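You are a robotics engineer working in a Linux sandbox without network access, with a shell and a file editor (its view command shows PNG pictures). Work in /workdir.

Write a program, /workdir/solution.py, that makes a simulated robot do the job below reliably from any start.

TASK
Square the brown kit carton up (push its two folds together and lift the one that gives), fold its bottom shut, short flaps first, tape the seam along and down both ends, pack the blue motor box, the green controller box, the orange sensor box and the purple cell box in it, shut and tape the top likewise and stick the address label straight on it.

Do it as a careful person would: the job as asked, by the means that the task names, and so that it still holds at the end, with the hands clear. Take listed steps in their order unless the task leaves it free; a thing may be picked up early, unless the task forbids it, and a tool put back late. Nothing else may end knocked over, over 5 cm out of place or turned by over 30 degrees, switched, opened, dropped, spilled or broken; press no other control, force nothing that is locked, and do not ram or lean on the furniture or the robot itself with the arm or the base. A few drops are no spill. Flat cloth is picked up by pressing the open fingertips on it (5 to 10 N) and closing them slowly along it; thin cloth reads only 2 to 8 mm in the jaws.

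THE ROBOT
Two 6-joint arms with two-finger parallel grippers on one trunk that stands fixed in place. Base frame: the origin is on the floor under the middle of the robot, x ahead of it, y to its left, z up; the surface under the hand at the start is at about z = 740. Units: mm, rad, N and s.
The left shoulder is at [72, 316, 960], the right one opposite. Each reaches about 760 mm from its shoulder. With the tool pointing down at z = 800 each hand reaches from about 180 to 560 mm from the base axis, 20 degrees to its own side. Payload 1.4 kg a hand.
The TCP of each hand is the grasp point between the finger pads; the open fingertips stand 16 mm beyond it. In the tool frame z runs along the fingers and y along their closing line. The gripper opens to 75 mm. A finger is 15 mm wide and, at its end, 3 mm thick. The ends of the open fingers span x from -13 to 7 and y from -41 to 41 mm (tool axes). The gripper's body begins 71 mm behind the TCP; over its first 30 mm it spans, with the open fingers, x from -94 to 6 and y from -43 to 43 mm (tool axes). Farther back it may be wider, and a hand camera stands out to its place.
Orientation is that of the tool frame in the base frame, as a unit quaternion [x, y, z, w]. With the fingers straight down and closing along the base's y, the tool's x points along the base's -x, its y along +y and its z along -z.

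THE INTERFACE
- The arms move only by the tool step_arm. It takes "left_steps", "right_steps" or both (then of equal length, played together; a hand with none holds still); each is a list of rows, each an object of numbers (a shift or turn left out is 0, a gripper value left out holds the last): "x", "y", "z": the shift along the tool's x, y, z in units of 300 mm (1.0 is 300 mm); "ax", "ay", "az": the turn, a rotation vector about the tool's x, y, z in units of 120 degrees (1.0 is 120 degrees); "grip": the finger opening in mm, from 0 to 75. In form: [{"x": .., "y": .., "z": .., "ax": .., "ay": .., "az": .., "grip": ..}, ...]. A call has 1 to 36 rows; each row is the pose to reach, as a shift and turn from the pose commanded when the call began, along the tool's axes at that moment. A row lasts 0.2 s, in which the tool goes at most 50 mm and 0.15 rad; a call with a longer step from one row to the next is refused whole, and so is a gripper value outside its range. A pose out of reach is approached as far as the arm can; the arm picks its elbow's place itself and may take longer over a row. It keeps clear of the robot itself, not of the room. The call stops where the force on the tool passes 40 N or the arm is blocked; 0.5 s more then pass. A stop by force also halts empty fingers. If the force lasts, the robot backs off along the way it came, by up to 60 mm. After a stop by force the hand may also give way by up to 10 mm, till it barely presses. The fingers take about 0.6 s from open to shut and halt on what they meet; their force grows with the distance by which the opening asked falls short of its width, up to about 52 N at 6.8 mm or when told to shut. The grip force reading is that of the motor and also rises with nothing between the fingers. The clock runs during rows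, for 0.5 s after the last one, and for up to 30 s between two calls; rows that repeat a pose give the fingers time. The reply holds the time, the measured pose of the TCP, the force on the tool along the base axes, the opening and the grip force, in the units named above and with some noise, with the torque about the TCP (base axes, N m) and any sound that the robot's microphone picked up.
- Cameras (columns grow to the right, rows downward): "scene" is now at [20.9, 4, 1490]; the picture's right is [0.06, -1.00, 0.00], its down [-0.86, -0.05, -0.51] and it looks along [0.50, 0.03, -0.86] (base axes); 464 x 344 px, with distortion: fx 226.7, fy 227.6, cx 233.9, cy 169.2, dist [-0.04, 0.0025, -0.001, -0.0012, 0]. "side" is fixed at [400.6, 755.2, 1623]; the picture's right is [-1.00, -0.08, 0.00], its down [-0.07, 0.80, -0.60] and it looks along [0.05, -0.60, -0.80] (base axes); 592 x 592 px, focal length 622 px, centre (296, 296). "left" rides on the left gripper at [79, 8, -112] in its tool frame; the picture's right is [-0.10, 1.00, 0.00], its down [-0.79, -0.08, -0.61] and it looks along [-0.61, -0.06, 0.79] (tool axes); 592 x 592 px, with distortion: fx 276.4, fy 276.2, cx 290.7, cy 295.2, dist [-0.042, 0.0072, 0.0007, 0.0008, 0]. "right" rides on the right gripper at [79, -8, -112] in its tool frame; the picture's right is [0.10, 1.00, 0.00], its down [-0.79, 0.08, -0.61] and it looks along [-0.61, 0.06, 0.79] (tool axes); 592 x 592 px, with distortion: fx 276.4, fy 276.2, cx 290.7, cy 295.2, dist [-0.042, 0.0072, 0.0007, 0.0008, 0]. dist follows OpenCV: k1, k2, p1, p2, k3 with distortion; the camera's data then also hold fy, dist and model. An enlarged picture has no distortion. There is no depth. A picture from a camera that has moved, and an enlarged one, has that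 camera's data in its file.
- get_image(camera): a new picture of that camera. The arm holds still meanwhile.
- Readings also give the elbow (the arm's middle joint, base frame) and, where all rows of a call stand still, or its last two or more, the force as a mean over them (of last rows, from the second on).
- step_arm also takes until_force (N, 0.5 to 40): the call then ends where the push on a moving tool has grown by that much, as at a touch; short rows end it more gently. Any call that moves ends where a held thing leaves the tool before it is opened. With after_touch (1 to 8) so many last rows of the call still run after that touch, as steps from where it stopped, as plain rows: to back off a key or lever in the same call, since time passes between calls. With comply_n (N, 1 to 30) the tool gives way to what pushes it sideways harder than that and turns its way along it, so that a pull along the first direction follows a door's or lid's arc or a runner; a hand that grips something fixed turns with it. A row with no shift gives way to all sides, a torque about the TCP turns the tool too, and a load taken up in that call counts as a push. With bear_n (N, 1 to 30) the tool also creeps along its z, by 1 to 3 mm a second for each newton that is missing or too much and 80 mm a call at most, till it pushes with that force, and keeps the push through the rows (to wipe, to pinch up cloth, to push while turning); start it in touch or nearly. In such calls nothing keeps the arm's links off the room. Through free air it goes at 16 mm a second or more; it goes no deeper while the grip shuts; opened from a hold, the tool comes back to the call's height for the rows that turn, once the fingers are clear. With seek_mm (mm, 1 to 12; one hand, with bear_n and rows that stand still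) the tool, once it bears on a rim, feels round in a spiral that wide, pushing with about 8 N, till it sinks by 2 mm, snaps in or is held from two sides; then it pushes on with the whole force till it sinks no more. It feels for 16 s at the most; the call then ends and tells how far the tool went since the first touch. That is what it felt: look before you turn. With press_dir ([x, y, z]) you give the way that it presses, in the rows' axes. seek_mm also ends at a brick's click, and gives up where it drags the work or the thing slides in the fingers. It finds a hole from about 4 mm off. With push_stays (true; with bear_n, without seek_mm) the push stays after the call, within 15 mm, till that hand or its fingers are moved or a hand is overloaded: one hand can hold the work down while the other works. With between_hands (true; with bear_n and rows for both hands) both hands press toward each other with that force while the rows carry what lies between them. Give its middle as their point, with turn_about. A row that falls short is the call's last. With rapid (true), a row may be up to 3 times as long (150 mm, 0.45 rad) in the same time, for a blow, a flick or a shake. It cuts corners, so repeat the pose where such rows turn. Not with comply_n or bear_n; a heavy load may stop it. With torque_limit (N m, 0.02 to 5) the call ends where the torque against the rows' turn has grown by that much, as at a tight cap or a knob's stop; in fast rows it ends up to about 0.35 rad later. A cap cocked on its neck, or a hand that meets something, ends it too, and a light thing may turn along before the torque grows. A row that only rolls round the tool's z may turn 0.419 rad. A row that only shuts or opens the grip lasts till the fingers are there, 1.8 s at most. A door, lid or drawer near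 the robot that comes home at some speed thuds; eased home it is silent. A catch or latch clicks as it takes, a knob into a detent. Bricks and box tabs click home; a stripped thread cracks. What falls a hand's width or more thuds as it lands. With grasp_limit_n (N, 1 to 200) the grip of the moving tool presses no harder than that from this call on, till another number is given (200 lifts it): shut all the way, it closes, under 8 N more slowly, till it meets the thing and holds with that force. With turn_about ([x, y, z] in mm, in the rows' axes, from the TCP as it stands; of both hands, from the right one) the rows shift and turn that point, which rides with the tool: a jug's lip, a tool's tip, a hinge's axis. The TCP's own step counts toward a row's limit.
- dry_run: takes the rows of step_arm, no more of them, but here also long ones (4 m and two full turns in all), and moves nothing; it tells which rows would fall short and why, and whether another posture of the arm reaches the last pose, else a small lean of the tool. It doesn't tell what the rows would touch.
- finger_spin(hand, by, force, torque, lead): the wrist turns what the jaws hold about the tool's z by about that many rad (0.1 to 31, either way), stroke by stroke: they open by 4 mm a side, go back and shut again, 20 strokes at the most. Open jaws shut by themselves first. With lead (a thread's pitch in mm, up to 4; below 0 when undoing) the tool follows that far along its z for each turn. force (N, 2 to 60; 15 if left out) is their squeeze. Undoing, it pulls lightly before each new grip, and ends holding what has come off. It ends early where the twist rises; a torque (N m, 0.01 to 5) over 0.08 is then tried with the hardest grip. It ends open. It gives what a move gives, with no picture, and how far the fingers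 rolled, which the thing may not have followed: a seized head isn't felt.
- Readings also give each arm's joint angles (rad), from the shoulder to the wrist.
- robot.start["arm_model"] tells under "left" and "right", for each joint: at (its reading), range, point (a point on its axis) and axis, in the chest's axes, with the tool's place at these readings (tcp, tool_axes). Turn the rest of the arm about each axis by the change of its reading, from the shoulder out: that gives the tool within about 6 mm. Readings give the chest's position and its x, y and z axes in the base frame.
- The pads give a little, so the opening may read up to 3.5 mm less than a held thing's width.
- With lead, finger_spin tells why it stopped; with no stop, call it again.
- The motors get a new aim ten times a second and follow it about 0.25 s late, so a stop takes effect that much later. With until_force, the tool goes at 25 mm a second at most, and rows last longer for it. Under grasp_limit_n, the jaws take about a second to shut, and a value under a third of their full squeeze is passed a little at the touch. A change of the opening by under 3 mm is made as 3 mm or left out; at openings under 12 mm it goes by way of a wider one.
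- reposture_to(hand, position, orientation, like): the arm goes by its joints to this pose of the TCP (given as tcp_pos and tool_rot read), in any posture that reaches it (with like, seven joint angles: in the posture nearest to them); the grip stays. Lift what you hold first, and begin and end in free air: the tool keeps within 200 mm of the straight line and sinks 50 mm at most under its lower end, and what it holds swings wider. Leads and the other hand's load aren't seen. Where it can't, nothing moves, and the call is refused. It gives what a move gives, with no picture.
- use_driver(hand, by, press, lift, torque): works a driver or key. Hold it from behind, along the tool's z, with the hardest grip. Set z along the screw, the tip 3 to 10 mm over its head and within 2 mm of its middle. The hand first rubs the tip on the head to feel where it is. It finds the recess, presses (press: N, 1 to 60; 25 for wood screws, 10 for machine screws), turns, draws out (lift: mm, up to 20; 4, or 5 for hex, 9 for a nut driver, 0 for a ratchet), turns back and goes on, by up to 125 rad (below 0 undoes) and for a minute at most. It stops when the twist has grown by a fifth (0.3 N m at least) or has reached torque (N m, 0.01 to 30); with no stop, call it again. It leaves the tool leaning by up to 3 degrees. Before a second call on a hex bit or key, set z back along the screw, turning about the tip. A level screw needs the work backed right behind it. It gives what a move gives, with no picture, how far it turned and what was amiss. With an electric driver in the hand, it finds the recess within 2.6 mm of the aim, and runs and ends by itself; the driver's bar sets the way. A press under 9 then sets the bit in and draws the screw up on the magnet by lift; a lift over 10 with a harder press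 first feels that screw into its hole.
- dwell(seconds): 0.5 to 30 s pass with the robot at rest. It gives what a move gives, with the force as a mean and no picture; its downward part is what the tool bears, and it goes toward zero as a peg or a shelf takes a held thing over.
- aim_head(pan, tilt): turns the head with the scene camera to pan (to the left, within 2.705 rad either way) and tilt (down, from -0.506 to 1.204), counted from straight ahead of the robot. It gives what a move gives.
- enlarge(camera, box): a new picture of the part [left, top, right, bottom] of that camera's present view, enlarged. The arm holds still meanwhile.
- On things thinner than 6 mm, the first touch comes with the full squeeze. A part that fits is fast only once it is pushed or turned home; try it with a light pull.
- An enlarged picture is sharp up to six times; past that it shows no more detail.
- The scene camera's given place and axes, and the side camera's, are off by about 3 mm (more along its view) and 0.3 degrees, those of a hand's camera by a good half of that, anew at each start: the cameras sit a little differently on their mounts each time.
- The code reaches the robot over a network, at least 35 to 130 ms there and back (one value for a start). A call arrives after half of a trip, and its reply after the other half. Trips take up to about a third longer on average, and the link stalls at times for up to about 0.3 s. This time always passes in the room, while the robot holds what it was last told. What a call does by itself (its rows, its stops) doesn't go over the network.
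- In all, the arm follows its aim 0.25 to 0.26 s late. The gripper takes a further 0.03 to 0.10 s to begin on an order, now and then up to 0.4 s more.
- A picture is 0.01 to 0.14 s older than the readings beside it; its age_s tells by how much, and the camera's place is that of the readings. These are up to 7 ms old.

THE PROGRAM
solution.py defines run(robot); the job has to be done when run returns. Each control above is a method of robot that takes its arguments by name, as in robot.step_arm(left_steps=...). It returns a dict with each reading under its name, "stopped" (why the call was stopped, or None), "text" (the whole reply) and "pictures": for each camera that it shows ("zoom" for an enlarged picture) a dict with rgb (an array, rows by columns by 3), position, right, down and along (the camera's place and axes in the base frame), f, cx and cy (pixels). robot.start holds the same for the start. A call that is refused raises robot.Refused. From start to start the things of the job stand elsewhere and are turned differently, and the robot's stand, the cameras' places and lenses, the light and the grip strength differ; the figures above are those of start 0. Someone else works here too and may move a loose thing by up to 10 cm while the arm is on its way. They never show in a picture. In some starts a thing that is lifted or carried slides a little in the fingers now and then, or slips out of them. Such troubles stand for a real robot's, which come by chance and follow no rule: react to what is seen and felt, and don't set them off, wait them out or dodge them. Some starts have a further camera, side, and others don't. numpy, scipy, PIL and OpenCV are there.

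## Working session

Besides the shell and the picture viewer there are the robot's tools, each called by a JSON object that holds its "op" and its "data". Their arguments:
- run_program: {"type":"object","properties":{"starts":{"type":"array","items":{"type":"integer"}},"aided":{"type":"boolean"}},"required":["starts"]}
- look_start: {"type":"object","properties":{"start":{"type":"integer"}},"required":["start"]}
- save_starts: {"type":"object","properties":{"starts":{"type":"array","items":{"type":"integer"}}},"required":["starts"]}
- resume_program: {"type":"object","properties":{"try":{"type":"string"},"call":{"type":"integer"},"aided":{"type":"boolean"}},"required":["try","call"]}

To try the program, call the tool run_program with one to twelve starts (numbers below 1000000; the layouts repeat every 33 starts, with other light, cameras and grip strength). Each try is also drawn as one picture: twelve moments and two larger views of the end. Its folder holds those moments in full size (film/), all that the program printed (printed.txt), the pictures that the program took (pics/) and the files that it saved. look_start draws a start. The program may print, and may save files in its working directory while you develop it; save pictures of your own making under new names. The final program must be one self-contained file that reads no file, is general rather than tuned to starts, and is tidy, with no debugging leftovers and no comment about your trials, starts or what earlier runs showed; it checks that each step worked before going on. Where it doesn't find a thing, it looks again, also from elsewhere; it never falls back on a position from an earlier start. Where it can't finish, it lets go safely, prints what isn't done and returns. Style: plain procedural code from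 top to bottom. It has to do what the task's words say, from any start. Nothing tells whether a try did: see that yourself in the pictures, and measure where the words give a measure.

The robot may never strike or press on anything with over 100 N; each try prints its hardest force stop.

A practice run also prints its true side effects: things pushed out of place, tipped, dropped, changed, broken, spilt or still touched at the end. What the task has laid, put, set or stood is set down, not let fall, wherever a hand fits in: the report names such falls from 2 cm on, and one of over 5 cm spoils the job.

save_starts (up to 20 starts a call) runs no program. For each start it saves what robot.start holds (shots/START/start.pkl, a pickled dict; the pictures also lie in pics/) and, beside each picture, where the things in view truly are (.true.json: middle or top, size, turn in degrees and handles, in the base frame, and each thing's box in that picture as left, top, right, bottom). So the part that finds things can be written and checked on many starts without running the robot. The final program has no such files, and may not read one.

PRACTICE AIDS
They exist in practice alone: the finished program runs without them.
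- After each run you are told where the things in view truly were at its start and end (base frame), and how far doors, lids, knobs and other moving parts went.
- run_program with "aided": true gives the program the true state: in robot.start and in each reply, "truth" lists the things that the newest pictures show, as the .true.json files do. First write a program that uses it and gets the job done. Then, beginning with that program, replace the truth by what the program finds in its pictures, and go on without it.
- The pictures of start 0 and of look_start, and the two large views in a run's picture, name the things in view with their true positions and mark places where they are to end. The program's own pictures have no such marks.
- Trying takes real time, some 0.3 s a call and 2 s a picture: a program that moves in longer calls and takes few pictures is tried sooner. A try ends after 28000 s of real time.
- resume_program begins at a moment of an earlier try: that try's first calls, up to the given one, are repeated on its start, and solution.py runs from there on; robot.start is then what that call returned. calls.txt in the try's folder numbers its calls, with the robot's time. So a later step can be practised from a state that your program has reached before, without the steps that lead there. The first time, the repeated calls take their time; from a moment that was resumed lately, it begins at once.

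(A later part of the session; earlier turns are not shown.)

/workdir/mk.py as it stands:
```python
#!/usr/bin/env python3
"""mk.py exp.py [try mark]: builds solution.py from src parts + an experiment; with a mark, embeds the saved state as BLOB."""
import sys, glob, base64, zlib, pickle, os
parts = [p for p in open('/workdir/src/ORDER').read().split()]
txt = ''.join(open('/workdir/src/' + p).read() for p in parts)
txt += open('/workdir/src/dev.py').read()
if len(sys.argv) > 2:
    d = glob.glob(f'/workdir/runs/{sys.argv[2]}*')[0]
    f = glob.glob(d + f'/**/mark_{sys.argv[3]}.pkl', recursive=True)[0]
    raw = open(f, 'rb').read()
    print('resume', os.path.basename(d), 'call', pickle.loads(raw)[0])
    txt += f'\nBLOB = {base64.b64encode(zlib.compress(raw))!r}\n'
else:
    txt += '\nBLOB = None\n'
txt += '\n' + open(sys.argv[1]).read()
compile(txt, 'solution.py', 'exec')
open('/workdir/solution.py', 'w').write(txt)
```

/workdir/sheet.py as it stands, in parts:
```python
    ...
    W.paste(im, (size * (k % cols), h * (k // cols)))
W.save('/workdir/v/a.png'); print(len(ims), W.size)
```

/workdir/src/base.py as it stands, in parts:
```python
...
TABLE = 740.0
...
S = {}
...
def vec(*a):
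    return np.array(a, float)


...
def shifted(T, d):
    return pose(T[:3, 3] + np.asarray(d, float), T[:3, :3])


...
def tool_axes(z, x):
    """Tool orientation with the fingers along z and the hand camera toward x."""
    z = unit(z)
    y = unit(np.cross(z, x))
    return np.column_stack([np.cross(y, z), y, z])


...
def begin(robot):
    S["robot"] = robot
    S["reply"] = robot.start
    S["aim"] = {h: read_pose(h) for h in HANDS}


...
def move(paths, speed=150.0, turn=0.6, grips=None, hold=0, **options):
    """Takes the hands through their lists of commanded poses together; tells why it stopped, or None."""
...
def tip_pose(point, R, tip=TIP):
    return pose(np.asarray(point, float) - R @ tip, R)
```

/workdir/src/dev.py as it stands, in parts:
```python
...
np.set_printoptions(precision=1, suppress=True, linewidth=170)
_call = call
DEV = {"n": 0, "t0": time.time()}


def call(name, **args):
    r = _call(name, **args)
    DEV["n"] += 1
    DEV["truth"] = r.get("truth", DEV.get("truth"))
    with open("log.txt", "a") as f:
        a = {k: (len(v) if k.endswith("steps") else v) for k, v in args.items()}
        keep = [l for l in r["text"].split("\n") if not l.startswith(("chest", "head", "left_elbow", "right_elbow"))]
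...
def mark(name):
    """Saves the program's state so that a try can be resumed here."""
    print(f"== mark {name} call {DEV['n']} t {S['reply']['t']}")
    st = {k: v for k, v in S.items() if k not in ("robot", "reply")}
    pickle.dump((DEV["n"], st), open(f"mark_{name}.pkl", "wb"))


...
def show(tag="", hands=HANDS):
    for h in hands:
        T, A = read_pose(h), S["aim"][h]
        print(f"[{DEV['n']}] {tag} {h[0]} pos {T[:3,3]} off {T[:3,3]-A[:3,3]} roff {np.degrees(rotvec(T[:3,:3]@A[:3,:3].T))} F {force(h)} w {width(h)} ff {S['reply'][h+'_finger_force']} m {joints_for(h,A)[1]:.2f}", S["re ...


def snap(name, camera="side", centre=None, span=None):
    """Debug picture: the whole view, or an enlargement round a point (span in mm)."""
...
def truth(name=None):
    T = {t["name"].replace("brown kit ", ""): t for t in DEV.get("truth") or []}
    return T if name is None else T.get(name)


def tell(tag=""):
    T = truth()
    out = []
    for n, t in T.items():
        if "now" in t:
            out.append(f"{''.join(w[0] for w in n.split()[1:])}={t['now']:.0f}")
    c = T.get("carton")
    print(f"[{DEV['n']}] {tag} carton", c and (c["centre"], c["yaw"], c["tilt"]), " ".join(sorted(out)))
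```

{"op": "resume_program", "data": {"try": "006_start12", "call": 4, "aided": true}}

```text
start 12: the program ran to its end; ended at 25 s after 19 calls; force stops 0; side effects: kit carton right is still touched; kit carton left is still touched; picture: runs/007_start12/film.png
truly, at the start (base frame, mm): brown kit carton middle [479.0, 34.0, 742.0], turned -90.0 degrees; blue motor box middle [431.0, 501.0, 762.0], turned -42.0 degrees; brown kit carton inside top [435.0, 34.0, 818.0], turned -90.0 degrees; green controller box middle [499.0, 429.0, 759.0], turned -49.0 degrees; orange sensor box middle [354.0, 425.0, 760.0], turned -51.0 degrees; purple cell box middle [424.0, 353.0, 759.0], turned -40.0 degrees; address label middle [529.0, -450.0, 815.0], turned -90.0 degrees; red tape gun middle [476.0, -295.0, 769.0], turned 0.0 degrees; order board middle [425.0, 425.0, 744.0], turned -45.0 degrees; label feeder middle [555.0, -450.0, 777.0], turned -90.0 degrees; brown kit carton right bottom flap middle [394.0, -151.0, 744.0], turned to -0.0 degrees (shut 90.0, open 0.0); brown kit carton back bottom flap middle [390.0, -116.0, 751.0], turned to 0.0 degrees (shut 90.0, open 0.0); brown kit carton right wall middle [479.0, -151.0, 744.0], turned to 2.0 degrees (shut 90.0, open 0.0); brown kit carton back wall middle [479.0, -116.0, 751.0], turned to 178.0 degrees (shut 90.0, open 0.0); brown kit carton back top flap middle [568.0, -116.0, 751.0], turned to 0.0 degrees (shut 90.0, open 0.0)
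truly, at the end (base frame, mm): brown kit carton middle [494.0, 76.0, 783.0], turned -84.0 degrees; blue motor box middle [431.0, 501.0, 762.0], turned -42.0 degrees; brown kit carton inside top [447.0, 98.0, 855.0], turned -84.0 degrees; green controller box middle [499.0, 429.0, 759.0], turned -49.0 degrees; orange sensor box middle [354.0, 425.0, 760.0], turned -51.0 degrees; purple cell box middle [424.0, 353.0, 759.0], turned -40.0 degrees; address label middle [529.0, -450.0, 815.0], turned -90.0 degrees; brown kit carton left wall middle [490.0, 111.0, 777.0], turned to 2.0 degrees (shut 90.0, open 0.0); brown kit carton right wall middle [512.0, -96.0, 849.0], turned to 2.0 degrees (shut 90.0, open 0.0); brown kit carton left bottom flap middle [406.0, 102.0, 777.0], turned to 0.0 degrees (shut 90.0, open 0.0); brown kit carton right bottom flap middle [428.0, -105.0, 850.0], turned to -0.0 degrees (shut 90.0, open 0.0); brown kit carton back wall middle [509.0, -61.0, 843.0], turned to 178.0 degrees (shut 90.0, open 0.0); brown kit carton left top flap middle [575.0, 120.0, 776.0], turned to 0.0 degrees (shut 90.0, open 0.0); brown kit carton front bottom flap middle [406.0, 67.0, 783.0], turned to 0.0 degrees (shut 90.0, open 0.0); brown kit carton back bottom flap middle [420.0, -70.0, 844.0], turned to 0.0 degrees (shut 90.0, open 0.0); brown kit carton front top flap middle [582.0, 85.0, 782.0], turned to 0.1 degrees (shut 90.0, open 0.0)
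truly, parts that move: brown kit carton right bottom flap turns from 90 (shut) to 0 (open) degrees: -0 at the start, -0 to -0 on the way, -0 at the end; brown kit carton back bottom flap turns from 90 (shut) to 0 (open) degrees: 0 at the start, 0 to 0 on the way, 0 at the end; brown kit carton right wall turns from 90 (shut) to 0 (open) degrees: 2 at the start, 2 to 2 on the way, 2 at the end; brown kit carton back wall turns from 90 (shut) to 0 (open) degrees: 178 at the start, 178 to 178 on the way, 178 at the end; brown kit carton back top flap turns from 90 (shut) to 0 (open) degrees: 0 at the start, 0 to 0 on the way, 0 at the end; brown kit carton left wall turns from 90 (shut) to 0 (open) degrees: 2 at the start, 2 to 2 on the way, 2 at the end; brown kit carton left bottom flap turns from 90 (shut) to 0 (open) degrees: 0 at the start, 0 to 0 on the way, 0 at the end; brown kit carton left top flap turns from 90 (shut) to 0 (open) degrees: 0 at the start, 0 to 0 on the way, 0 at the end
w 0.0 ff 37.7 m 0.91 
[8]  carton ([481.0, 54.0, 743.0], -90.0, 1) bbf=0 bw=178 fbf=0 lbf=0 ltf=0 lw=2 rbf=-0 rw=2
[9] push l pos [473.8 167.  755.9] off [1.5 1.7 5.5] roff [ 0.1 -0.2  0.1] F [-1.4  2.8  3.8] w 0.0 ff 38.2 m 0.93 
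[9] push r pos [ 474.3 -207.4  754. ] off [  2.2 -37.6  -1.2] roff [-6.8 -0.  -2.5] F [ 0.  -8.1  1.8] w 0.0 ff 37.2 m 0.90 
[9]  carton ([482.0, 55.0, 744.0], -90.0, 1) bbf=0 bw=178 fbf=0 lbf=0 ltf=0 lw=2 rbf=-0 rw=2
== mark pushed call 9 t 11.2
[10] th3 r pos [ 474.3 -207.8  754.1] off [  2.2 -36.2  -7.2] roff [-6.8 -0.  -2.5] F [ 0.6 -7.  -1.2] w 0.0 ff 37.8 m 0.90 
[10]  carton ([482.0, 55.0, 744.0], -90.0, 1) bbf=0 bw=178 fbf=0 lbf=0 ltf=0 lw=2 rbf=-0 rw=2
[11] th7 r pos [ 472.1 -208.   759.8] off [ -0.1 -31.1 -10.6] roff [-7.1  0.4 -2.2] F [ 2.4 -4.5 -2.1] w 0.0 ff 37.6 m 0.91 
[11]  carton ([481.0, 55.0, 745.0], -91.0, 0) bbf=0 bw=178 fbf=0 lbf=0 ltf=0 lw=2 rbf=-0 rw=2
[12] th12 r pos [ 472.8 -208.7  768.6] off [  0.5 -27.7 -13. ] roff [-6.2  0.3 -1.8] F [ 1.3 -4.8 -1.1] w 0.0 ff 37.7 m 0.91 
[13]  carton ([481.0, 55.0, 748.0], -91.0, 2) bbf=0 bw=178 fbf=0 lbf=0 ltf=0 lw=2 rbf=-0 rw=2
[14] th20 r pos [ 473.8 -208.6  787.4] off [  1.3 -22.3 -11.8] roff [-5.1 -0.  -1.6] F [-3.7 -3.7 -0.1] w 0.0 ff 37.1 m 0.90 
[14]  carton ([481.0, 56.0, 754.0], -90.0, 5) bbf=0 bw=178 fbf=0 lbf=0 ltf=0 lw=2 rbf=-0 rw=2
[15] th35 r pos [ 479.3 -204.4  817.1] off [  6.7 -30.3 -12.5] roff [-6.7 -0.9 -2.3] F [ 0.2 -5.7 -0.7] w 0.0 ff 37.9 m 0.86 
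[16]  carton ([483.0, 57.0, 763.0], -90.0, 9) bbf=0 bw=178 fbf=0 lbf=0 ltf=0 lw=2 rbf=-0 rw=2
[17] th50 r pos [ 491.3 -196.7  841.2] off [ 18.5 -45.3 -12.8] roff [-9.1 -2.9 -4.5] F [  4.1 -10.8   0.8] w 0.0 ff 37.4 m 0.83 
[17]  carton ([487.0, 60.0, 770.0], -88.0, 13) bbf=0 bw=178 fbf=0 lbf=0 ltf=0 lw=2 rbf=-0 rw=2
[18] th70 r pos [ 513.3 -179.2  871. ] off [ 40.5 -71.5  -4. ] roff [-11.4  -7.2  -8.2] F [  2.2 -17.1   4.4] w 0.0 ff 36.7 m 0.79 
[18]  carton ([494.0, 68.0, 780.0], -84.0, 18) bbf=0 bw=178 fbf=0 ftf=0 lbf=0 ltf=0 lw=2 rbf=-0 rw=2
[19] th90 r pos [ 550.6 -154.8  894. ] off [ 77.8 -94.1  15. ] roff [-12.9 -14.4 -13. ] F [  2.3 -19.9   6.3] w 0.0 ff 37.4 m 0.74 
[20]  carton ([507.0, 80.0, 787.0], -77.0, 23) bbf=0 bw=178 fbf=0 ftf=0 lbf=0 ltf=0 lw=2 rbf=-0 rw=2
== mark sq call 20 t 20.7
[21] rel carton ([494.0, 76.0, 783.0], -84.0, 20) bbf=0 bw=178 fbf=0 ftf=0 lbf=0 ltf=0 lw=2 rbf=-0 rw=2
[23] rel carton ([494.0, 76.0, 783.0], -84.0, 20) bbf=0 bw=178 fbf=0 ftf=0 lbf=0 ltf=0 lw=2 rbf=-0 rw=2
```

```bash
cd /workdir; cat >> src/dev.py <<'E'


def start_no():
    return int(os.getcwd().split("start")[-1].split("_")[0])
E
cat > exp/e3.py <<'E'
def lean(u, w, inward, forward):
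    z = math.tan(math.radians(inward))*u + math.tan(math.radians(forward))*w - Z
    return tool_axes(z, -w)
def run(robot):
    begin(robot)
    DEV['truth']=robot.start['truth']
    v=start_no()//33
    tl,tr,hr=[(45,45,0),(45,45,5),(58,58,3),(25,25,0)][v]
    c=truth('carton'); o=vec(*c['centre'][:2],TABLE); a=math.radians(c['yaw']); u=vec(math.cos(a),math.sin(a),0); w=np.cross(Z,u)
    o2=o-70*u
    S.update(o=o2,u=u,w=w)
    L=tip_pose(o2-110*u, lean(u,w,tl,10)); R=tip_pose(o+275*u-10*w, lean(u,w,0,10))
    move({'left':[shifted(L,[0,0,120]),shifted(L,[0,0,15])],'right':[shifted(R,[0,0,120]),shifted(R,[0,0,15])]},grips={'left':0,'right':0},speed=240,turn=.72)
    move({'left':shifted(L,[0,0,-2]),'right':shifted(R,[0,0,1])},speed=60)
    R=tip_pose(o2+262*u+hr*Z, lean(u,w,-tr,10))
    move({'right':[tip_pose(o+245*u+Z, lean(u,w,-5,10)),R]},speed=80); show('in')
    snap('in','side',o2+75*u,500); tell()
    mark('in')
    for d in (20,40,60,80,100):
        st=move({'left':shifted(L,d*u-2*Z),'right':shifted(R,-d*u)},speed=50); show(f'push{d}'); tell()
        t=truth('carton right wall') or truth('carton left wall')
        if st or t['now']>8: break
    snap('end','side',o2+75*u,500)
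E
./mk.py exp/e3.py
```

```text
(no output)
```

{"op": "run_program", "data": {"starts": [12,45,78,111], "aided": true}}

```text
start 12: the program ran to its end; ended at 12 s after 11 calls; force stops 0; side effects: kit carton back is still touched; kit carton left is still touched; picture: runs/008_start12/film.png
truly, at the start (base frame, mm): brown kit carton middle [479.0, 34.0, 742.0], turned -90.0 degrees; blue motor box middle [431.0, 501.0, 762.0], turned -42.0 degrees; brown kit carton inside top [435.0, 34.0, 818.0], turned -90.0 degrees; green controller box middle [499.0, 429.0, 759.0], turned -49.0 degrees; orange sensor box middle [354.0, 425.0, 760.0], turned -51.0 degrees; purple cell box middle [424.0, 353.0, 759.0], turned -40.0 degrees; address label middle [529.0, -450.0, 815.0], turned -90.0 degrees; red tape gun middle [476.0, -295.0, 769.0], turned 0.0 degrees; order board middle [425.0, 425.0, 744.0], turned -45.0 degrees; label feeder middle [555.0, -450.0, 777.0], turned -90.0 degrees; brown kit carton right bottom flap middle [394.0, -151.0, 744.0], turned to -0.0 degrees (shut 90.0, open 0.0); brown kit carton back bottom flap middle [390.0, -116.0, 751.0], turned to 0.0 degrees (shut 90.0, open 0.0); brown kit carton right wall middle [479.0, -151.0, 744.0], turned to 2.0 degrees (shut 90.0, open 0.0); brown kit carton back wall middle [479.0, -116.0, 751.0], turned to 178.0 degrees (shut 90.0, open 0.0); brown kit carton back top flap middle [568.0, -116.0, 751.0], turned to 0.0 degrees (shut 90.0, open 0.0)
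truly, at the end (base frame, mm): brown kit carton middle [488.0, 15.0, 742.0], turned -90.0 degrees; blue motor box middle [431.0, 501.0, 762.0], turned -42.0 degrees; brown kit carton inside top [444.0, 16.0, 818.0], turned -90.0 degrees; green controller box middle [499.0, 429.0, 759.0], turned -49.0 degrees; orange sensor box middle [354.0, 425.0, 760.0], turned -51.0 degrees; purple cell box middle [424.0, 353.0, 759.0], turned -40.0 degrees; address label middle [529.0, -450.0, 815.0], turned -90.0 degrees; brown kit carton back wall middle [487.0, -134.0, 751.0], turned to 178.0 degrees (shut 90.0, open 0.0); brown kit carton left wall middle [489.0, 51.0, 748.0], turned to 2.0 degrees (shut 90.0, open 0.0); brown kit carton back bottom flap middle [399.0, -134.0, 751.0], turned to 0.0 degrees (shut 90.0, open 0.0); brown kit carton left bottom flap middle [404.0, 51.0, 748.0], turned to 0.0 degrees (shut 90.0, open 0.0); brown kit carton front bottom flap middle [400.0, 16.0, 742.0], turned to 0.0 degrees (shut 90.0, open 0.0); brown kit carton back top flap middle [576.0, -135.0, 751.0], turned to 0.0 degrees (shut 90.0, open 0.0); brown kit carton left top flap middle [574.0, 50.0, 748.0], turned to 0.0 degrees (shut 90.0, open 0.0); brown kit carton front top flap middle [577.0, 15.0, 742.0], turned to 0.0 degrees (shut 90.0, open 0.0); red tape gun middle [478.0, -305.0, 769.0], turned -4.0 degrees
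truly, parts that move: brown kit carton right bottom flap turns from 90 (shut) to 0 (open) degrees: -0 at the start, -0 to -0 on the way, -0 at the end; brown kit carton back bottom flap turns from 90 (shut) to 0 (open) degrees: 0 at the start, 0 to 0 on the way, 0 at the end; brown kit carton right wall turns from 90 (shut) to 0 (open) degrees: 2 at the start, 2 to 2 on the way, 2 at the end; brown kit carton back wall turns from 90 (shut) to 0 (open) degrees: 178 at the start, 178 to 178 on the way, 178 at the end; brown kit carton back top flap turns from 90 (shut) to 0 (open) degrees: 0 at the start, 0 to 0 on the way, 0 at the end; brown kit carton left wall turns from 90 (shut) to 0 (open) degrees: 2 at the start, 2 to 2 on the way, 2 at the end; brown kit carton left top flap turns from 90 (shut) to 0 (open) degrees: 0 at the start, 0 to 0 on the way, 0 at the end; brown kit carton left bottom flap turns from 90 (shut) to 0 (open) degrees: 0 at the start, 0 to 0 on the way, 0 at the end
[3] in l pos [477.  225.1 752. ] off [3.  0.1 3. ] roff [ 0.4 -0.5 -0.2] F [ 0.2 -0.1  0.4] w 0.0 ff 37.5 m 0.68 
[3] in r pos [ 476.2 -167.   762.6] off [ 2.2  2.  11.6] roff [ 0.9 -0.6  0.2] F [-5.8  2.3  6.1] w 0.0 ff 37.6 m 0.75 
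[5]  carton ([485.0, 103.0, 742.0], -91.0, 0) bbf=0 bw=178 fbf=0 lbf=0 ltf=0 lw=2 rbf=-0 rw=2
== mark in call 5 t 6.4
[6] push20 l pos [477.8 212.8 751.9] off [3.8 7.8 2.9] roff [ 0.2 -0.2  0.7] F [2.8 4.4 1.4] w 0.0 ff 37.9 m 0.71 
[6] push20 r pos [ 480.6 -154.6  762. ] off [ 6.6 -5.6 11. ] roff [ 0.9 -1.1 -0.7] F [ 0.5 -2.3  4.6] w 0.0 ff 37.4 m 0.77 
[6]  carton ([486.0, 94.0, 742.0], -91.0, 0) bbf=0 btf=0 bw=178 lbf=0 ltf=0 lw=2 rbf=-0 rw=2
[7] push40 l pos [480.8 194.6 753.3] off [6.8 9.6 4.3] roff [ 1.  -0.7  0.9] F [1.8 2.5 0.8] w 0.0 ff 38.0 m 0.74 
[7] push40 r pos [ 482.8 -135.1  761.4] off [ 8.8 -6.1 10.4] roff [ 0.6 -1.3 -0.7] F [ 0.2 -1.3  0.4] w 0.0 ff 37.5 m 0.78 
[7]  carton ([488.0, 78.0, 742.0], -92.0, 0) bbf=0 btf=0 bw=178 fbf=0 lbf=0 ltf=0 lw=2 rbf=-0 rw=2
[8] push60 l pos [479.5 169.3 753.7] off [5.5 4.3 4.7] roff [ 0.5 -0.6  0.5] F [ 0.9  0.6 -0.6] w 0.0 ff 37.6 m 0.76 
[8] push60 r pos [ 480.6 -110.1  761.4] off [ 6.6 -1.1 10.4] roff [ 0.5 -1.3 -0.1] F [ 0.5 -0.2  1. ] w 0.0 ff 37.9 m 0.78 
[8]  carton ([488.0, 53.0, 742.0], -91.0, 0) bbf=0 btf=0 bw=178 fbf=0 lbf=0 ltf=0 lw=2 rbf=-0 rw=2
[9] push80 l pos [480.2 156.  754.3] off [ 6.2 11.   5.3] roff [ 0.3 -0.2  1.2] F [0.3 4.  3.9] w 0.0 ff 37.9 m 0.77 
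[9] push80 r pos [481.7 -97.8 760.8] off [ 7.7 -8.8  9.8] roff [ 0.6 -0.9 -0.9] F [-1.5 -3.9  3.8] w 0.0 ff 37.7 m 0.77 
[9]  carton ([489.0, 41.0, 742.0], -91.0, 0) bbf=0 btf=0 bw=178 fbf=0 lbf=0 ltf=0 lw=2 rbf=-0 rw=2
[10] push100 l pos [480.6 134.1 755.3] off [6.6 9.1 6.3] roff [ 0.2 -0.5  1.1] F [2.1 2.  1.6] w 0.0 ff 37.6 m 0.78 
[10] push100 r pos [480.6 -75.4 760.4] off [ 6.6 -6.4  9.4] roff [ 0.7 -0.8 -0.7] F [-1.4 -1.9  1.5] w 0.0 ff 37.5 m 0.76 
[10]  carton ([489.0, 21.0, 742.0], -91.0, 0) bbf=0 btf=0 bw=178 fbf=0 lbf=0 ltf=0 lw=2 rbf=-0 rw=2

start 45: the program ran to its end; ended at 12 s after 11 calls; force stops 0; side effects: kit carton is still touched; kit carton back is still touched; kit carton left is still touched; picture: runs/008_start45/film.png
truly, at the start (base frame, mm): brown kit carton middle [479.0, 34.0, 742.0], turned -90.0 degrees; blue motor box middle [431.0, 501.0, 762.0], turned -42.0 degrees; brown kit carton inside top [435.0, 34.0, 818.0], turned -90.0 degrees; green controller box middle [499.0, 429.0, 759.0], turned -49.0 degrees; orange sensor box middle [354.0, 425.0, 760.0], turned -51.0 degrees; purple cell box middle [424.0, 353.0, 759.0], turned -40.0 degrees; address label middle [529.0, -450.0, 815.0], turned -90.0 degrees; red tape gun middle [476.0, -295.0, 769.0], turned 0.0 degrees; label feeder middle [555.0, -450.0, 777.0], turned -90.0 degrees; brown kit carton right bottom flap middle [394.0, -151.0, 744.0], turned to -0.0 degrees (shut 90.0, open 0.0); order board middle [425.0, 425.0, 744.0], turned -45.0 degrees; brown kit carton back bottom flap middle [390.0, -116.0, 751.0], turned to 0.0 degrees (shut 90.0, open 0.0); brown kit carton right wall middle [479.0, -151.0, 744.0], turned to 2.0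 degrees (shut 90.0, open 0.0); brown kit carton back wall middle [479.0, -116.0, 751.0], turned to 178.0 degrees (shut 90.0, open 0.0); brown kit carton back top flap middle [568.0, -116.0, 751.0], turned to 0.0 degrees (shut 90.0, open 0.0)
truly, at the end (base frame, mm): brown kit carton middle [485.0, 16.0, 742.0], turned -90.0 degrees; blue motor box middle [431.0, 501.0, 762.0], turned -42.0 degrees; brown kit carton inside top [441.0, 16.0, 818.0], turned -90.0 degrees; green controller box middle [499.0, 429.0, 759.0], turned -49.0 degrees; orange sensor box middle [354.0, 425.0, 760.0], turned -51.0 degrees; purple cell box middle [424.0, 353.0, 759.0], turned -40.0 degrees; address label middle [529.0, -450.0, 815.0], turned -90.0 degrees; brown kit carton back wall middle [485.0, -134.0, 751.0], turned to 178.0 degrees (shut 90.0, open 0.0); brown kit carton left wall middle [485.0, 51.0, 748.0], turned to 2.0 degrees (shut 90.0, open 0.0); brown kit carton back bottom flap middle [397.0, -134.0, 751.0], turned to 0.0 degrees (shut 90.0, open 0.0); brown kit carton right wall middle [485.0, -169.0, 744.0], turned to 2.0 degrees (shut 90.0, open 0.0); brown kit carton left bottom flap middle [400.0, 51.0, 748.0], turned to 0.0 degrees (shut 90.0, open 0.0); brown kit carton front bottom flap middle [397.0, 16.0, 742.0], turned to 0.0 degrees (shut 90.0, open 0.0); brown kit carton back top flap middle [574.0, -134.0, 751.0], turned to 0.0 degrees (shut 90.0, open 0.0); brown kit carton right bottom flap middle [400.0, -169.0, 744.0], turned to -0.0 degrees (shut 90.0, open 0.0); brown kit carton left top flap middle [570.0, 51.0, 748.0], turned to 0.0 degrees (shut 90.0, open 0.0)
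truly, parts that move: brown kit carton right bottom flap turns from 90 (shut) to 0 (open) degrees: -0 at the start, -0 to -0 on the way, -0 at the end; brown kit carton back bottom flap turns from 90 (shut) to 0 (open) degrees: 0 at the start, 0 to 0 on the way, 0 at the end; brown kit carton right wall turns from 90 (shut) to 0 (open) degrees: 2 at the start, 2 to 2 on the way, 2 at the end; brown kit carton back wall turns from 90 (shut) to 0 (open) degrees: 178 at the start, 178 to 178 on the way, 178 at the end; brown kit carton back top flap turns from 90 (shut) to 0 (open) degrees: 0 at the start, 0 to 0 on the way, 0 at the end; brown kit carton left wall turns from 90 (shut) to 0 (open) degrees: 2 at the start, 2 to 2 on the way, 2 at the end; brown kit carton left bottom flap turns from 90 (shut) to 0 (open) degrees: 0 at the start, 0 to 0 on the way, 0 at the end; brown kit carton left top flap turns from 90 (shut) to 0 (open) degrees: 0 at the start, 0 to 0 on the way, 0 at the end
[3] in l pos [473.5 226.3 751.1] off [-0.5  1.3  2.1] roff [ 0.4 -0.1 -0.1] F [-0.7  0.4  0.3] w 0.0 ff 39.2 m 0.68 
[3] in r pos [ 473.9 -168.3  762.3] off [-0.1  0.7  6.3] roff [-0.1 -0.1 -0.1] F [-4.   0.9  2.8] w 0.0 ff 38.6 m 0.76 
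[5]  carton ([483.0, 101.0, 742.0], -91.0, 0) bbf=0 bw=178 lbf=0 ltf=0 lw=2 rbf=-0 rtf=-0 rw=2
== mark in call 5 t 6.4
[6] push20 l pos [475.3 210.4 748.7] off [ 1.3  5.4 -0.3] roff [ 0.2 -0.1  0.3] F [ 2.8  3.1 -1.6] w 0.0 ff 38.0 m 0.71 
[6] push20 r pos [ 478.6 -152.8  761.6] off [ 4.6 -3.8  5.6] roff [ 0.3 -0.6 -0.5] F [ 0.  -0.7  1.4] w 0.0 ff 38.7 m 0.77 
[6]  carton ([483.0, 91.0, 742.0], -90.0, 0) bbf=0 btf=0 bw=178 lbf=0 ltf=0 lw=2 rbf=-0 rtf=-0 rw=2
[7] push40 l pos [476.2 189.3 749.6] off [2.2 4.3 0.6] roff [ 0.5 -0.1  0.1] F [0.9 0.8 0.5] w 0.0 ff 38.5 m 0.74 
[7] push40 r pos [ 478.4 -131.1  761.6] off [ 4.4 -2.1  5.6] roff [ 0.3 -0.8 -0.2] F [ 0.6 -0.5  0.5] w 0.0 ff 38.4 m 0.78 
[7]  carton ([483.0, 70.0, 742.0], -90.0, 0) bbf=0 btf=0 bw=178 lbf=0 ltf=0 lw=2 rbf=-0 rtf=-0 rw=2
[8] push60 l pos [477.9 170.2 749.7] off [3.9 5.2 0.7] roff [ 0.3 -0.2  0.4] F [1.8 0.7 0.2] w 0.0 ff 38.4 m 0.76 
[8] push60 r pos [ 478.6 -111.4  761.2] off [ 4.6 -2.4  5.2] roff [ 0.4 -0.5 -0.5] F [ 1.  -1.2  0.4] w 0.0 ff 37.9 m 0.78 
[8]  carton ([485.0, 53.0, 742.0], -91.0, 0) bbf=0 btf=0 bw=178 lbf=0 ltf=0 lw=2 rbf=-0 rtf=-0 rw=2
[9] push80 l pos [477.5 150.2 750.7] off [3.5 5.2 1.7] roff [ 0.4 -0.3  0.3] F [1.8 1.6 0.6] w 0.0 ff 38.3 m 0.77 
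[9] push80 r pos [477.3 -92.1 761. ] off [ 3.3 -3.1  5. ] roff [ 0.4 -0.3 -0.4] F [-2.3 -0.7  1.9] w 0.0 ff 38.4 m 0.77 
[9]  carton ([485.0, 34.0, 742.0], -90.0, 0) bbf=0 btf=0 bw=178 lbf=0 ltf=0 lw=2 rbf=-0 rtf=-0 rw=2
[10] push100 l pos [477.9 131.7 751.6] off [3.9 6.7 2.6] roff [ 0.2 -0.3  0.6] F [4.8 2.9 0. ] w 0.0 ff 38.1 m 0.78 
[10] push100 r pos [475.9 -71.6 760.9] off [ 1.9 -2.6  4.9] roff [ 0.3 -0.4 -0.3] F [-2.  -0.6  0.9] w 0.0 ff 38.2 m 0.76 
[10]  carton ([485.0, 16.0, 742.0], -90.0, 0) bbf=0 btf=0 bw=178 fbf=0 lbf=0 ltf=0 lw=2 rbf=-0 rw=2

start 78: the program ran to its end; ended at 12 s after 11 calls; force stops 0; side effects: kit carton is still touched; kit carton back is still touched; kit carton left is still touched; picture: runs/008_start78/film.png
truly, at the start (base frame, mm): brown kit carton middle [479.0, 34.0, 742.0], turned -90.0 degrees; blue motor box middle [431.0, 501.0, 762.0], turned -42.0 degrees; brown kit carton inside top [435.0, 34.0, 818.0], turned -90.0 degrees; green controller box middle [499.0, 429.0, 759.0], turned -49.0 degrees; orange sensor box middle [354.0, 425.0, 760.0], turned -51.0 degrees; purple cell box middle [424.0, 353.0, 759.0], turned -40.0 degrees; address label middle [529.0, -450.0, 815.0], turned -90.0 degrees; order board middle [425.0, 425.0, 744.0], turned -45.0 degrees; red tape gun middle [476.0, -295.0, 769.0], turned 0.0 degrees; brown kit carton left bottom flap middle [394.0, 69.0, 748.0], turned to 0.0 degrees (shut 90.0, open 0.0); label feeder middle [555.0, -450.0, 777.0], turned -90.0 degrees; brown kit carton left wall middle [479.0, 69.0, 748.0], turned to 2.0 degrees (shut 90.0, open 0.0); brown kit carton right bottom flap middle [394.0, -151.0, 744.0], turned to -0.0 degrees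 (shut 90.0, open 0.0); brown kit carton front bottom flap middle [390.0, 34.0, 742.0], turned to 0.0 degrees (shut 90.0, open 0.0); brown kit carton back bottom flap middle [390.0, -116.0, 751.0], turned to 0.0 degrees (shut 90.0, open 0.0); brown kit carton right wall middle [479.0, -151.0, 744.0], turned to 2.0 degrees (shut 90.0, open 0.0)
truly, at the end (base frame, mm): brown kit carton middle [484.0, 16.0, 742.0], turned -90.0 degrees; blue motor box middle [431.0, 501.0, 762.0], turned -42.0 degrees; brown kit carton inside top [439.0, 16.0, 818.0], turned -90.0 degrees; green controller box middle [499.0, 429.0, 759.0], turned -49.0 degrees; orange sensor box middle [354.0, 425.0, 760.0], turned -51.0 degrees; purple cell box middle [424.0, 353.0, 759.0], turned -40.0 degrees; address label middle [529.0, -450.0, 815.0], turned -90.0 degrees; brown kit carton back wall middle [482.0, -134.0, 751.0], turned to 178.0 degrees (shut 90.0, open 0.0); brown kit carton left wall middle [484.0, 51.0, 748.0], turned to 2.0 degrees (shut 90.0, open 0.0); brown kit carton right wall middle [482.0, -169.0, 744.0], turned to 2.0 degrees (shut 90.0, open 0.0); brown kit carton back bottom flap middle [393.0, -133.0, 751.0], turned to 0.0 degrees (shut 90.0, open 0.0); brown kit carton back top flap middle [571.0, -135.0, 751.0], turned to 0.0 degrees (shut 90.0, open 0.0); brown kit carton right bottom flap middle [397.0, -168.0, 744.0], turned to -0.0 degrees (shut 90.0, open 0.0); brown kit carton left bottom flap middle [399.0, 52.0, 748.0], turned to 0.0 degrees (shut 90.0, open 0.0); brown kit carton front bottom flap middle [395.0, 17.0, 742.0], turned to 0.0 degrees (shut 90.0, open 0.0); brown kit carton left top flap middle [569.0, 50.0, 748.0], turned to 0.0 degrees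 (shut 90.0, open 0.0)
truly, parts that move: brown kit carton left bottom flap turns from 90 (shut) to 0 (open) degrees: 0 at the start, 0 to 0 on the way, 0 at the end; brown kit carton left wall turns from 90 (shut) to 0 (open) degrees: 2 at the start, 2 to 2 on the way, 2 at the end; brown kit carton right bottom flap turns from 90 (shut) to 0 (open) degrees: -0 at the start, -0 to -0 on the way, -0 at the end; brown kit carton front bottom flap turns from 90 (shut) to 0 (open) degrees: 0 at the start, 0 to 0 on the way, 0 at the end; brown kit carton back bottom flap turns from 90 (shut) to 0 (open) degrees: 0 at the start, 0 to 0 on the way, 0 at the end; brown kit carton right wall turns from 90 (shut) to 0 (open) degrees: 2 at the start, 2 to 2 on the way, 2 at the end; brown kit carton back wall turns from 90 (shut) to 0 (open) degrees: 178 at the start, 178 to 178 on the way, 178 at the end; brown kit carton back top flap turns from 90 (shut) to 0 (open) degrees: 0 at the start, 0 to 0 on the way, 0 at the end
[3] in l pos [472.8 229.1 748.6] off [-1.7  1.8  2.3] roff [ 0.2  0.4 -0. ] F [-1.2 -0.6  0.6] w 0.0 ff 41.0 m 0.52 
[3] in r pos [ 477.5 -162.8  785.9] off [ 3.   8.5 34.6] roff [ 3.7  1.1 -0.1] F [-7.   1.4 10.8] w 0.0 ff 40.9 m 0.53 
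[5]  carton ([482.0, 86.0, 742.0], -91.0, 0) bbf=0 btf=0 bw=178 lbf=0 ltf=0 lw=2 rbf=-0 rw=2
== mark in call 5 t 6.5
[6] push20 l pos [472.6 209.6 743. ] off [-1.9  2.3 -3.3] roff [0.2 0.5 0. ] F [ 2.6  1.5 -1.6] w 0.0 ff 41.1 m 0.52 
[6] push20 r pos [ 484.  -152.6  782.5] off [ 9.5 -1.3 31.2] roff [ 2.9  0.2 -1.4] F [0.9 0.1 7.2] w 0.0 ff 41.0 m 0.53 
[6]  carton ([482.0, 86.0, 742.0], -91.0, 0) bbf=0 btf=0 bw=178 lbf=0 ltf=0 lw=2 rbf=-0 rw=2
[7] push40 l pos [473.6 189.6 743.9] off [-0.9  2.3 -2.4] roff [0.1 0.4 0.1] F [ 3.   0.1 -1.3] w 0.0 ff 41.3 m 0.52 
[7] push40 r pos [ 480.6 -128.8  765.4] off [ 6.1  2.5 14.1] roff [ 0.9 -1.6  0.2] F [-1.3  0.   1.8] w 0.0 ff 40.5 m 0.54 
[7]  carton ([481.0, 69.0, 742.0], -90.0, 0) bbf=0 btf=0 bw=178 fbf=0 lbf=0 ltf=0 lw=2 rbf=-0 rw=2
[8] push60 l pos [475.4 172.8 744.7] off [ 0.9  5.5 -1.6] roff [0.5 0.  0.6] F [ 2.7  1.5 -1.4] w 0.0 ff 40.7 m 0.53 
[8] push60 r pos [ 479.1 -112.1  758.7] off [ 4.6 -0.8  7.4] roff [ 0.5 -0.7 -0.2] F [-0.1  0.1  1.5] w 0.0 ff 41.0 m 0.56 
[8]  carton ([482.0, 53.0, 742.0], -90.0, 0) bbf=0 btf=0 bw=178 fbf=0 lbf=0 ltf=0 lw=2 rbf=-0 rw=2
[9] push80 l pos [479.  156.8 745.5] off [ 4.5  9.5 -0.8] roff [0.4 0.3 1.2] F [ 5.8  3.5 -2.3] w 0.0 ff 41.0 m 0.53 
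[9] push80 r pos [479.5 -95.8 758.2] off [ 5.  -4.5  6.9] roff [ 0.5 -0.5 -0.6] F [-1.7 -0.9  2.5] w 0.0 ff 40.8 m 0.57 
[9]  carton ([484.0, 39.0, 742.0], -91.0, 0) bbf=0 btf=0 bw=178 fbf=0 lbf=0 ltf=0 lw=2 rbf=-0 rw=2
[10] push100 l pos [478.5 134.7 746.3] off [4.  7.4 0. ] roff [ 0.2 -0.1  0.9] F [ 1.6  1.9 -0.1] w 0.0 ff 40.9 m 0.54 
[10] push100 r pos [478.3 -73.8 757.9] off [ 3.8 -2.5  6.6] roff [ 0.4 -0.6 -0.1] F [-0.2 -0.7  2.1] w 0.0 ff 40.6 m 0.59 
[10]  carton ([484.0, 18.0, 742.0], -91.0, 0) bbf=0 btf=0 bw=178 fbf=0 lbf=0 ltf=0 lw=2 rbf=-0 rw=2

start 111: the program ran to its end; ended at 12 s after 11 calls; force stops 0; side effects: kit carton is still touched; kit carton back is still touched; kit carton left is still touched; picture: runs/008_start111/film.png
truly, at the start (base frame, mm): brown kit carton middle [479.0, 34.0, 742.0], turned -90.0 degrees; blue motor box middle [431.0, 501.0, 762.0], turned -42.0 degrees; brown kit carton inside top [435.0, 34.0, 818.0], turned -90.0 degrees; green controller box middle [499.0, 429.0, 759.0], turned -49.0 degrees; orange sensor box middle [354.0, 425.0, 760.0], turned -51.0 degrees; purple cell box middle [424.0, 353.0, 759.0], turned -40.0 degrees; address label middle [529.0, -450.0, 815.0], turned -90.0 degrees; brown kit carton back bottom flap middle [390.0, -116.0, 751.0], turned to 0.0 degrees (shut 90.0, open 0.0); brown kit carton front bottom flap middle [390.0, 34.0, 742.0], turned to 0.0 degrees (shut 90.0, open 0.0); brown kit carton left bottom flap middle [394.0, 69.0, 748.0], turned to 0.0 degrees (shut 90.0, open 0.0); brown kit carton back wall middle [479.0, -116.0, 751.0], turned to 178.0 degrees (shut 90.0, open 0.0); brown kit carton left wall middle [479.0, 69.0, 748.0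], turned to 2.0 degrees (shut 90.0, open 0.0); order board middle [425.0, 425.0, 744.0], turned -45.0 degrees; brown kit carton back top flap middle [568.0, -116.0, 751.0], turned to 0.0 degrees (shut 90.0, open 0.0); brown kit carton front top flap middle [568.0, 34.0, 742.0], turned to 0.0 degrees (shut 90.0, open 0.0); brown kit carton left top flap middle [564.0, 69.0, 748.0], turned to 0.0 degrees (shut 90.0, open 0.0)
truly, at the end (base frame, mm): brown kit carton middle [485.0, 103.0, 742.0], turned -90.0 degrees; blue motor box middle [431.0, 501.0, 762.0], turned -42.0 degrees; brown kit carton inside top [440.0, 103.0, 819.0], turned -90.0 degrees; green controller box middle [499.0, 429.0, 759.0], turned -49.0 degrees; orange sensor box middle [354.0, 425.0, 760.0], turned -51.0 degrees; purple cell box middle [424.0, 353.0, 759.0], turned -40.0 degrees; address label middle [529.0, -450.0, 815.0], turned -90.0 degrees; brown kit carton left wall middle [485.0, 139.0, 749.0], turned to 2.0 degrees (shut 90.0, open 0.0); brown kit carton right wall middle [485.0, -82.0, 744.0], turned to 2.0 degrees (shut 90.0, open 0.0); brown kit carton right bottom flap middle [400.0, -82.0, 744.0], turned to -0.0 degrees (shut 90.0, open 0.0); brown kit carton left bottom flap middle [400.0, 139.0, 749.0], turned to 0.0 degrees (shut 90.0, open 0.0); brown kit carton back wall middle [485.0, -46.0, 751.0], turned to 178.0 degrees (shut 90.0, open 0.0); brown kit carton left top flap middle [570.0, 138.0, 749.0], turned to 0.0 degrees (shut 90.0, open 0.0); brown kit carton back bottom flap middle [396.0, -46.0, 751.0], turned to 0.0 degrees (shut 90.0, open 0.0); red tape gun middle [478.0, -301.0, 769.0], turned -2.0 degrees; brown kit carton front bottom flap middle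 [396.0, 104.0, 742.0], turned to 0.0 degrees (shut 90.0, open 0.0)
truly, parts that move: brown kit carton back bottom flap turns from 90 (shut) to 0 (open) degrees: 0 at the start, 0 to 0 on the way, 0 at the end; brown kit carton front bottom flap turns from 90 (shut) to 0 (open) degrees: 0 at the start, 0 to 0 on the way, 0 at the end; brown kit carton left bottom flap turns from 90 (shut) to 0 (open) degrees: 0 at the start, 0 to 0 on the way, 0 at the end; brown kit carton back wall turns from 90 (shut) to 0 (open) degrees: 178 at the start, 178 to 178 on the way, 178 at the end; brown kit carton left wall turns from 90 (shut) to 0 (open) degrees: 2 at the start, 2 to 2 on the way, 2 at the end; brown kit carton back top flap turns from 90 (shut) to 0 (open) degrees: 0 at the start, 0 to 0 on the way, 0 at the end; brown kit carton front top flap turns from 90 (shut) to 0 (open) degrees: 0 at the start, 0 to 0 on the way, 0 at the end; brown kit carton left top flap turns from 90 (shut) to 0 (open) degrees: 0 at the start, 0 to 0 on the way, 0 at the end
[3] in l pos [475.7 221.3 757.2] off [2.2 0.8 5.3] roff [ 0.3 -0.2 -0.1] F [-1.  -0.1  1.1] w 0.0 ff 40.8 m 0.79 
[3] in r pos [ 471.5 -166.   754.2] off [-2.  -1.5  0.3] roff [-0.7  0.   0.2] F [-4.1  0.1  1.5] w 0.0 ff 40.7 m 0.79 
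[5]  carton ([484.0, 103.0, 742.0], -91.0, 0) bbf=0 btf=0 bw=178 fbf=0 ftf=0 lbf=0 ltf=0 lw=2
== mark in call 5 t 5.7
[6] push20 l pos [476.6 216.1 755.9] off [ 3.1 15.6  4. ] roff [ 1.9 -0.3  1.1] F [2.4 4.9 2.8] w 0.0 ff 41.1 m 0.79 
[6] push20 r pos [ 474.2 -162.3  753. ] off [  0.7 -17.8  -0.9] roff [-2.3  0.2 -1.3] F [-2.9 -6.6  3.7] w 0.0 ff 40.7 m 0.77 
[6]  carton ([485.0, 103.0, 742.0], -90.0, 0) bbf=0 btf=0 bw=178 fbf=0 ftf=0 lbf=0 ltf=0 lw=2
[7] push40 l pos [477.  213.1 755.8] off [ 3.5 32.6  3.9] roff [3.9 0.3 2.5] F [-0.4  9.8  6.3] w 0.0 ff 41.1 m 0.79 
[7] push40 r pos [ 474.3 -161.1  753.1] off [  0.8 -36.6  -0.8] roff [-5.4  0.7 -2.3] F [ -7.4 -10.8   6.8] w 0.0 ff 40.6 m 0.75 
[7]  carton ([485.0, 103.0, 742.0], -90.0, 0) bbf=0 btf=0 bw=178 fbf=0 ftf=0 lbf=0 ltf=0 lw=2
[8] push60 l pos [477.7 210.2 756.7] off [ 4.2 49.7  4.8] roff [7.3 0.5 3.3] F [-0.2 12.5 10. ] w 0.0 ff 40.9 m 0.78 
[8] push60 r pos [ 474.2 -159.5  753.9] off [  0.7 -55.    0. ] roff [-8.8  1.2 -3.1] F [ -2.1 -15.    9.4] w 0.0 ff 40.5 m 0.73 
[8]  carton ([485.0, 103.0, 742.0], -90.0, 0) bbf=0 btf=0 bw=178 fbf=0 ftf=0 lbf=0 ltf=0 lw=2
[9] push80 l pos [478.  207.6 757.5] off [ 4.5 67.1  5.6] roff [11.3  0.3  3.9] F [-4.  16.  12.2] w 0.0 ff 40.8 m 0.77 
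[9] push80 r pos [ 474.1 -158.   754.6] off [  0.6 -73.5   0.7] roff [-13.1   1.5  -3.9] F [ -5.1 -17.5  10.1] w 0.0 ff 40.7 m 0.69 
[9]  carton ([485.0, 103.0, 742.0], -90.0, 0) bbf=0 btf=0 bw=178 fbf=0 ftf=0 lbf=0 ltf=0 lw=2
[10] push100 l pos [479.6 205.  755.9] off [ 6.1 84.5  4. ] roff [15.1  0.   4.5] F [-1.9 19.  13.2] w 0.0 ff 40.9 m 0.75 
[10] push100 r pos [ 474.4 -156.9  754.6] off [  0.9 -92.4   0.7] roff [-16.    1.8  -4.4] F [ -5.  -20.7  11.6] w 0.0 ff 41.2 m 0.66 
[10]  carton ([485.0, 103.0, 742.0], -90.0, 0) bbf=0 btf=0 bw=178 fbf=0 ftf=0 lbf=0 ltf=0 lw=2
```

```bash
cd /workdir; for s in 12 45 78 111; do tail -1 runs/008_start$s/log.txt | grep -o "real [0-9.]*"; stat -c %y runs/008_start$s/log.txt; done; python3 - <<'E'
from PIL import Image
import glob
fs=[glob.glob(f'/workdir/runs/008_start{s}/s*_{n}.png')[0] for s,n in ((12,'in'),(12,'end'),(111,'end'))]
W=Image.new('RGB',(1500,500))
for i,f in enumerate(fs): W.paste(Image.open(f).resize((500,500)),(500*i,0))
W.save('/workdir/v/a.png')
s=open('/workdir/src/dev.py').read()
s=s.replace('_call = call\n','''_call = call
_print = print


def print(*a, **k):
    with open("out.txt", "a") as f:
        _print(*a, **k, file=f)


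''')
open('/workdir/src/dev.py','w').write(s)
E
```

```text
real 52.5
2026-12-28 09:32:49.229073020 +0000
real 54.8
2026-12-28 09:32:52.529072872 +0000
real 55.1
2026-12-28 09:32:53.113072845 +0000
real 52.6
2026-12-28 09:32:50.121072980 +0000
```

View /workdir/v/a.png

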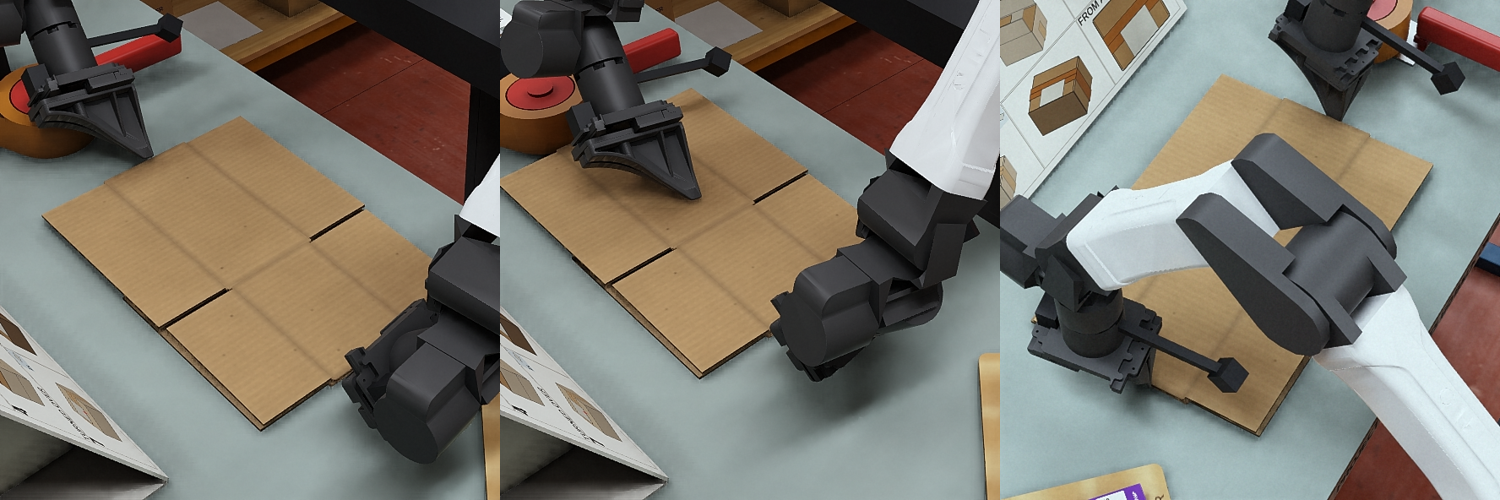

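```bash
cd /workdir; sed -i "s/{t\['now'\]:.0f}/{t['now']:.1f}/" src/dev.py; cat > exp/e3.py <<'E'
def lean(u, w, inward, forward):
    z = math.tan(math.radians(inward))*u + math.tan(math.radians(forward))*w - Z
    return tool_axes(z, -w)
def frame():
    t=truth('carton'); a=math.radians(t['yaw']); u=vec(math.cos(a),math.sin(a),0)
    return vec(*t['centre'][:2],TABLE),u,np.cross(Z,u)
def ang():
    t=truth('carton right wall') or truth('carton left wall')
    return t['now'] if t else 180-truth('carton back wall')['now']
def run(robot):
    begin(robot)
    DEV['truth']=robot.start['truth']
    v=start_no()//33
    o,u,w=frame()
    L=tip_pose(o-250*u, lean(u,w,45,10)); R=tip_pose(o+272*u-25*w, lean(u,w,0,10))
    move({'left':[shifted(L,[0,0,120]),shifted(L,[0,0,25])],'right':[shifted(R,[0,0,120]),shifted(R,[0,0,15])]},grips={'left':0,'right':0},speed=240,turn=.72)
    move({'right':[R,shifted(R,-30*u),shifted(R,-100*u+25*w),shifted(R,-90*u+30*Z+25*w)]},speed=80)
    mark('in')
    for tl,tr,hl,hr in [[(45,45,-3,-3),(45,45,-3,2),(55,55,-3,-3),(55,55,-3,3)],[(35,35,-3,-3),(50,30,-3,-3),(30,50,-3,-3),(62,62,-3,0)]][v]:
        snap('x','side',o+10*u,500); o,u,w=frame()
        L=tip_pose(o-122*u+hl*Z, lean(u,w,tl,10)); R=tip_pose(o+274*u+hr*Z, lean(u,w,-tr,10))
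        move({'left':[shifted(L,30*Z),L],'right':[shifted(R,30*Z),R]},speed=100)
        print('variant',tl,tr,hl,hr); show('set')
        for d in (20,45,70,95):
            k=(d-12)*0.1
            st=move({'left':tip_pose(o-(122-d)*u+(hl+k*0.3)*Z, lean(u,w,tl+k,10)),'right':tip_pose(o+(274-d)*u+(hr+k*0.3)*Z, lean(u,w,-tr-k,10))},speed=70); show(f'push{d}'); tell()
            if st or ang()>8: break
        snap('end','side',o+75*u,500)
        if ang()>8: mark('open'); return
        move({'left':[L,shifted(L,40*Z)],'right':[R,shifted(R,40*Z)]},speed=150)
E
./mk.py exp/e3.py
```

```text
(no output)
```

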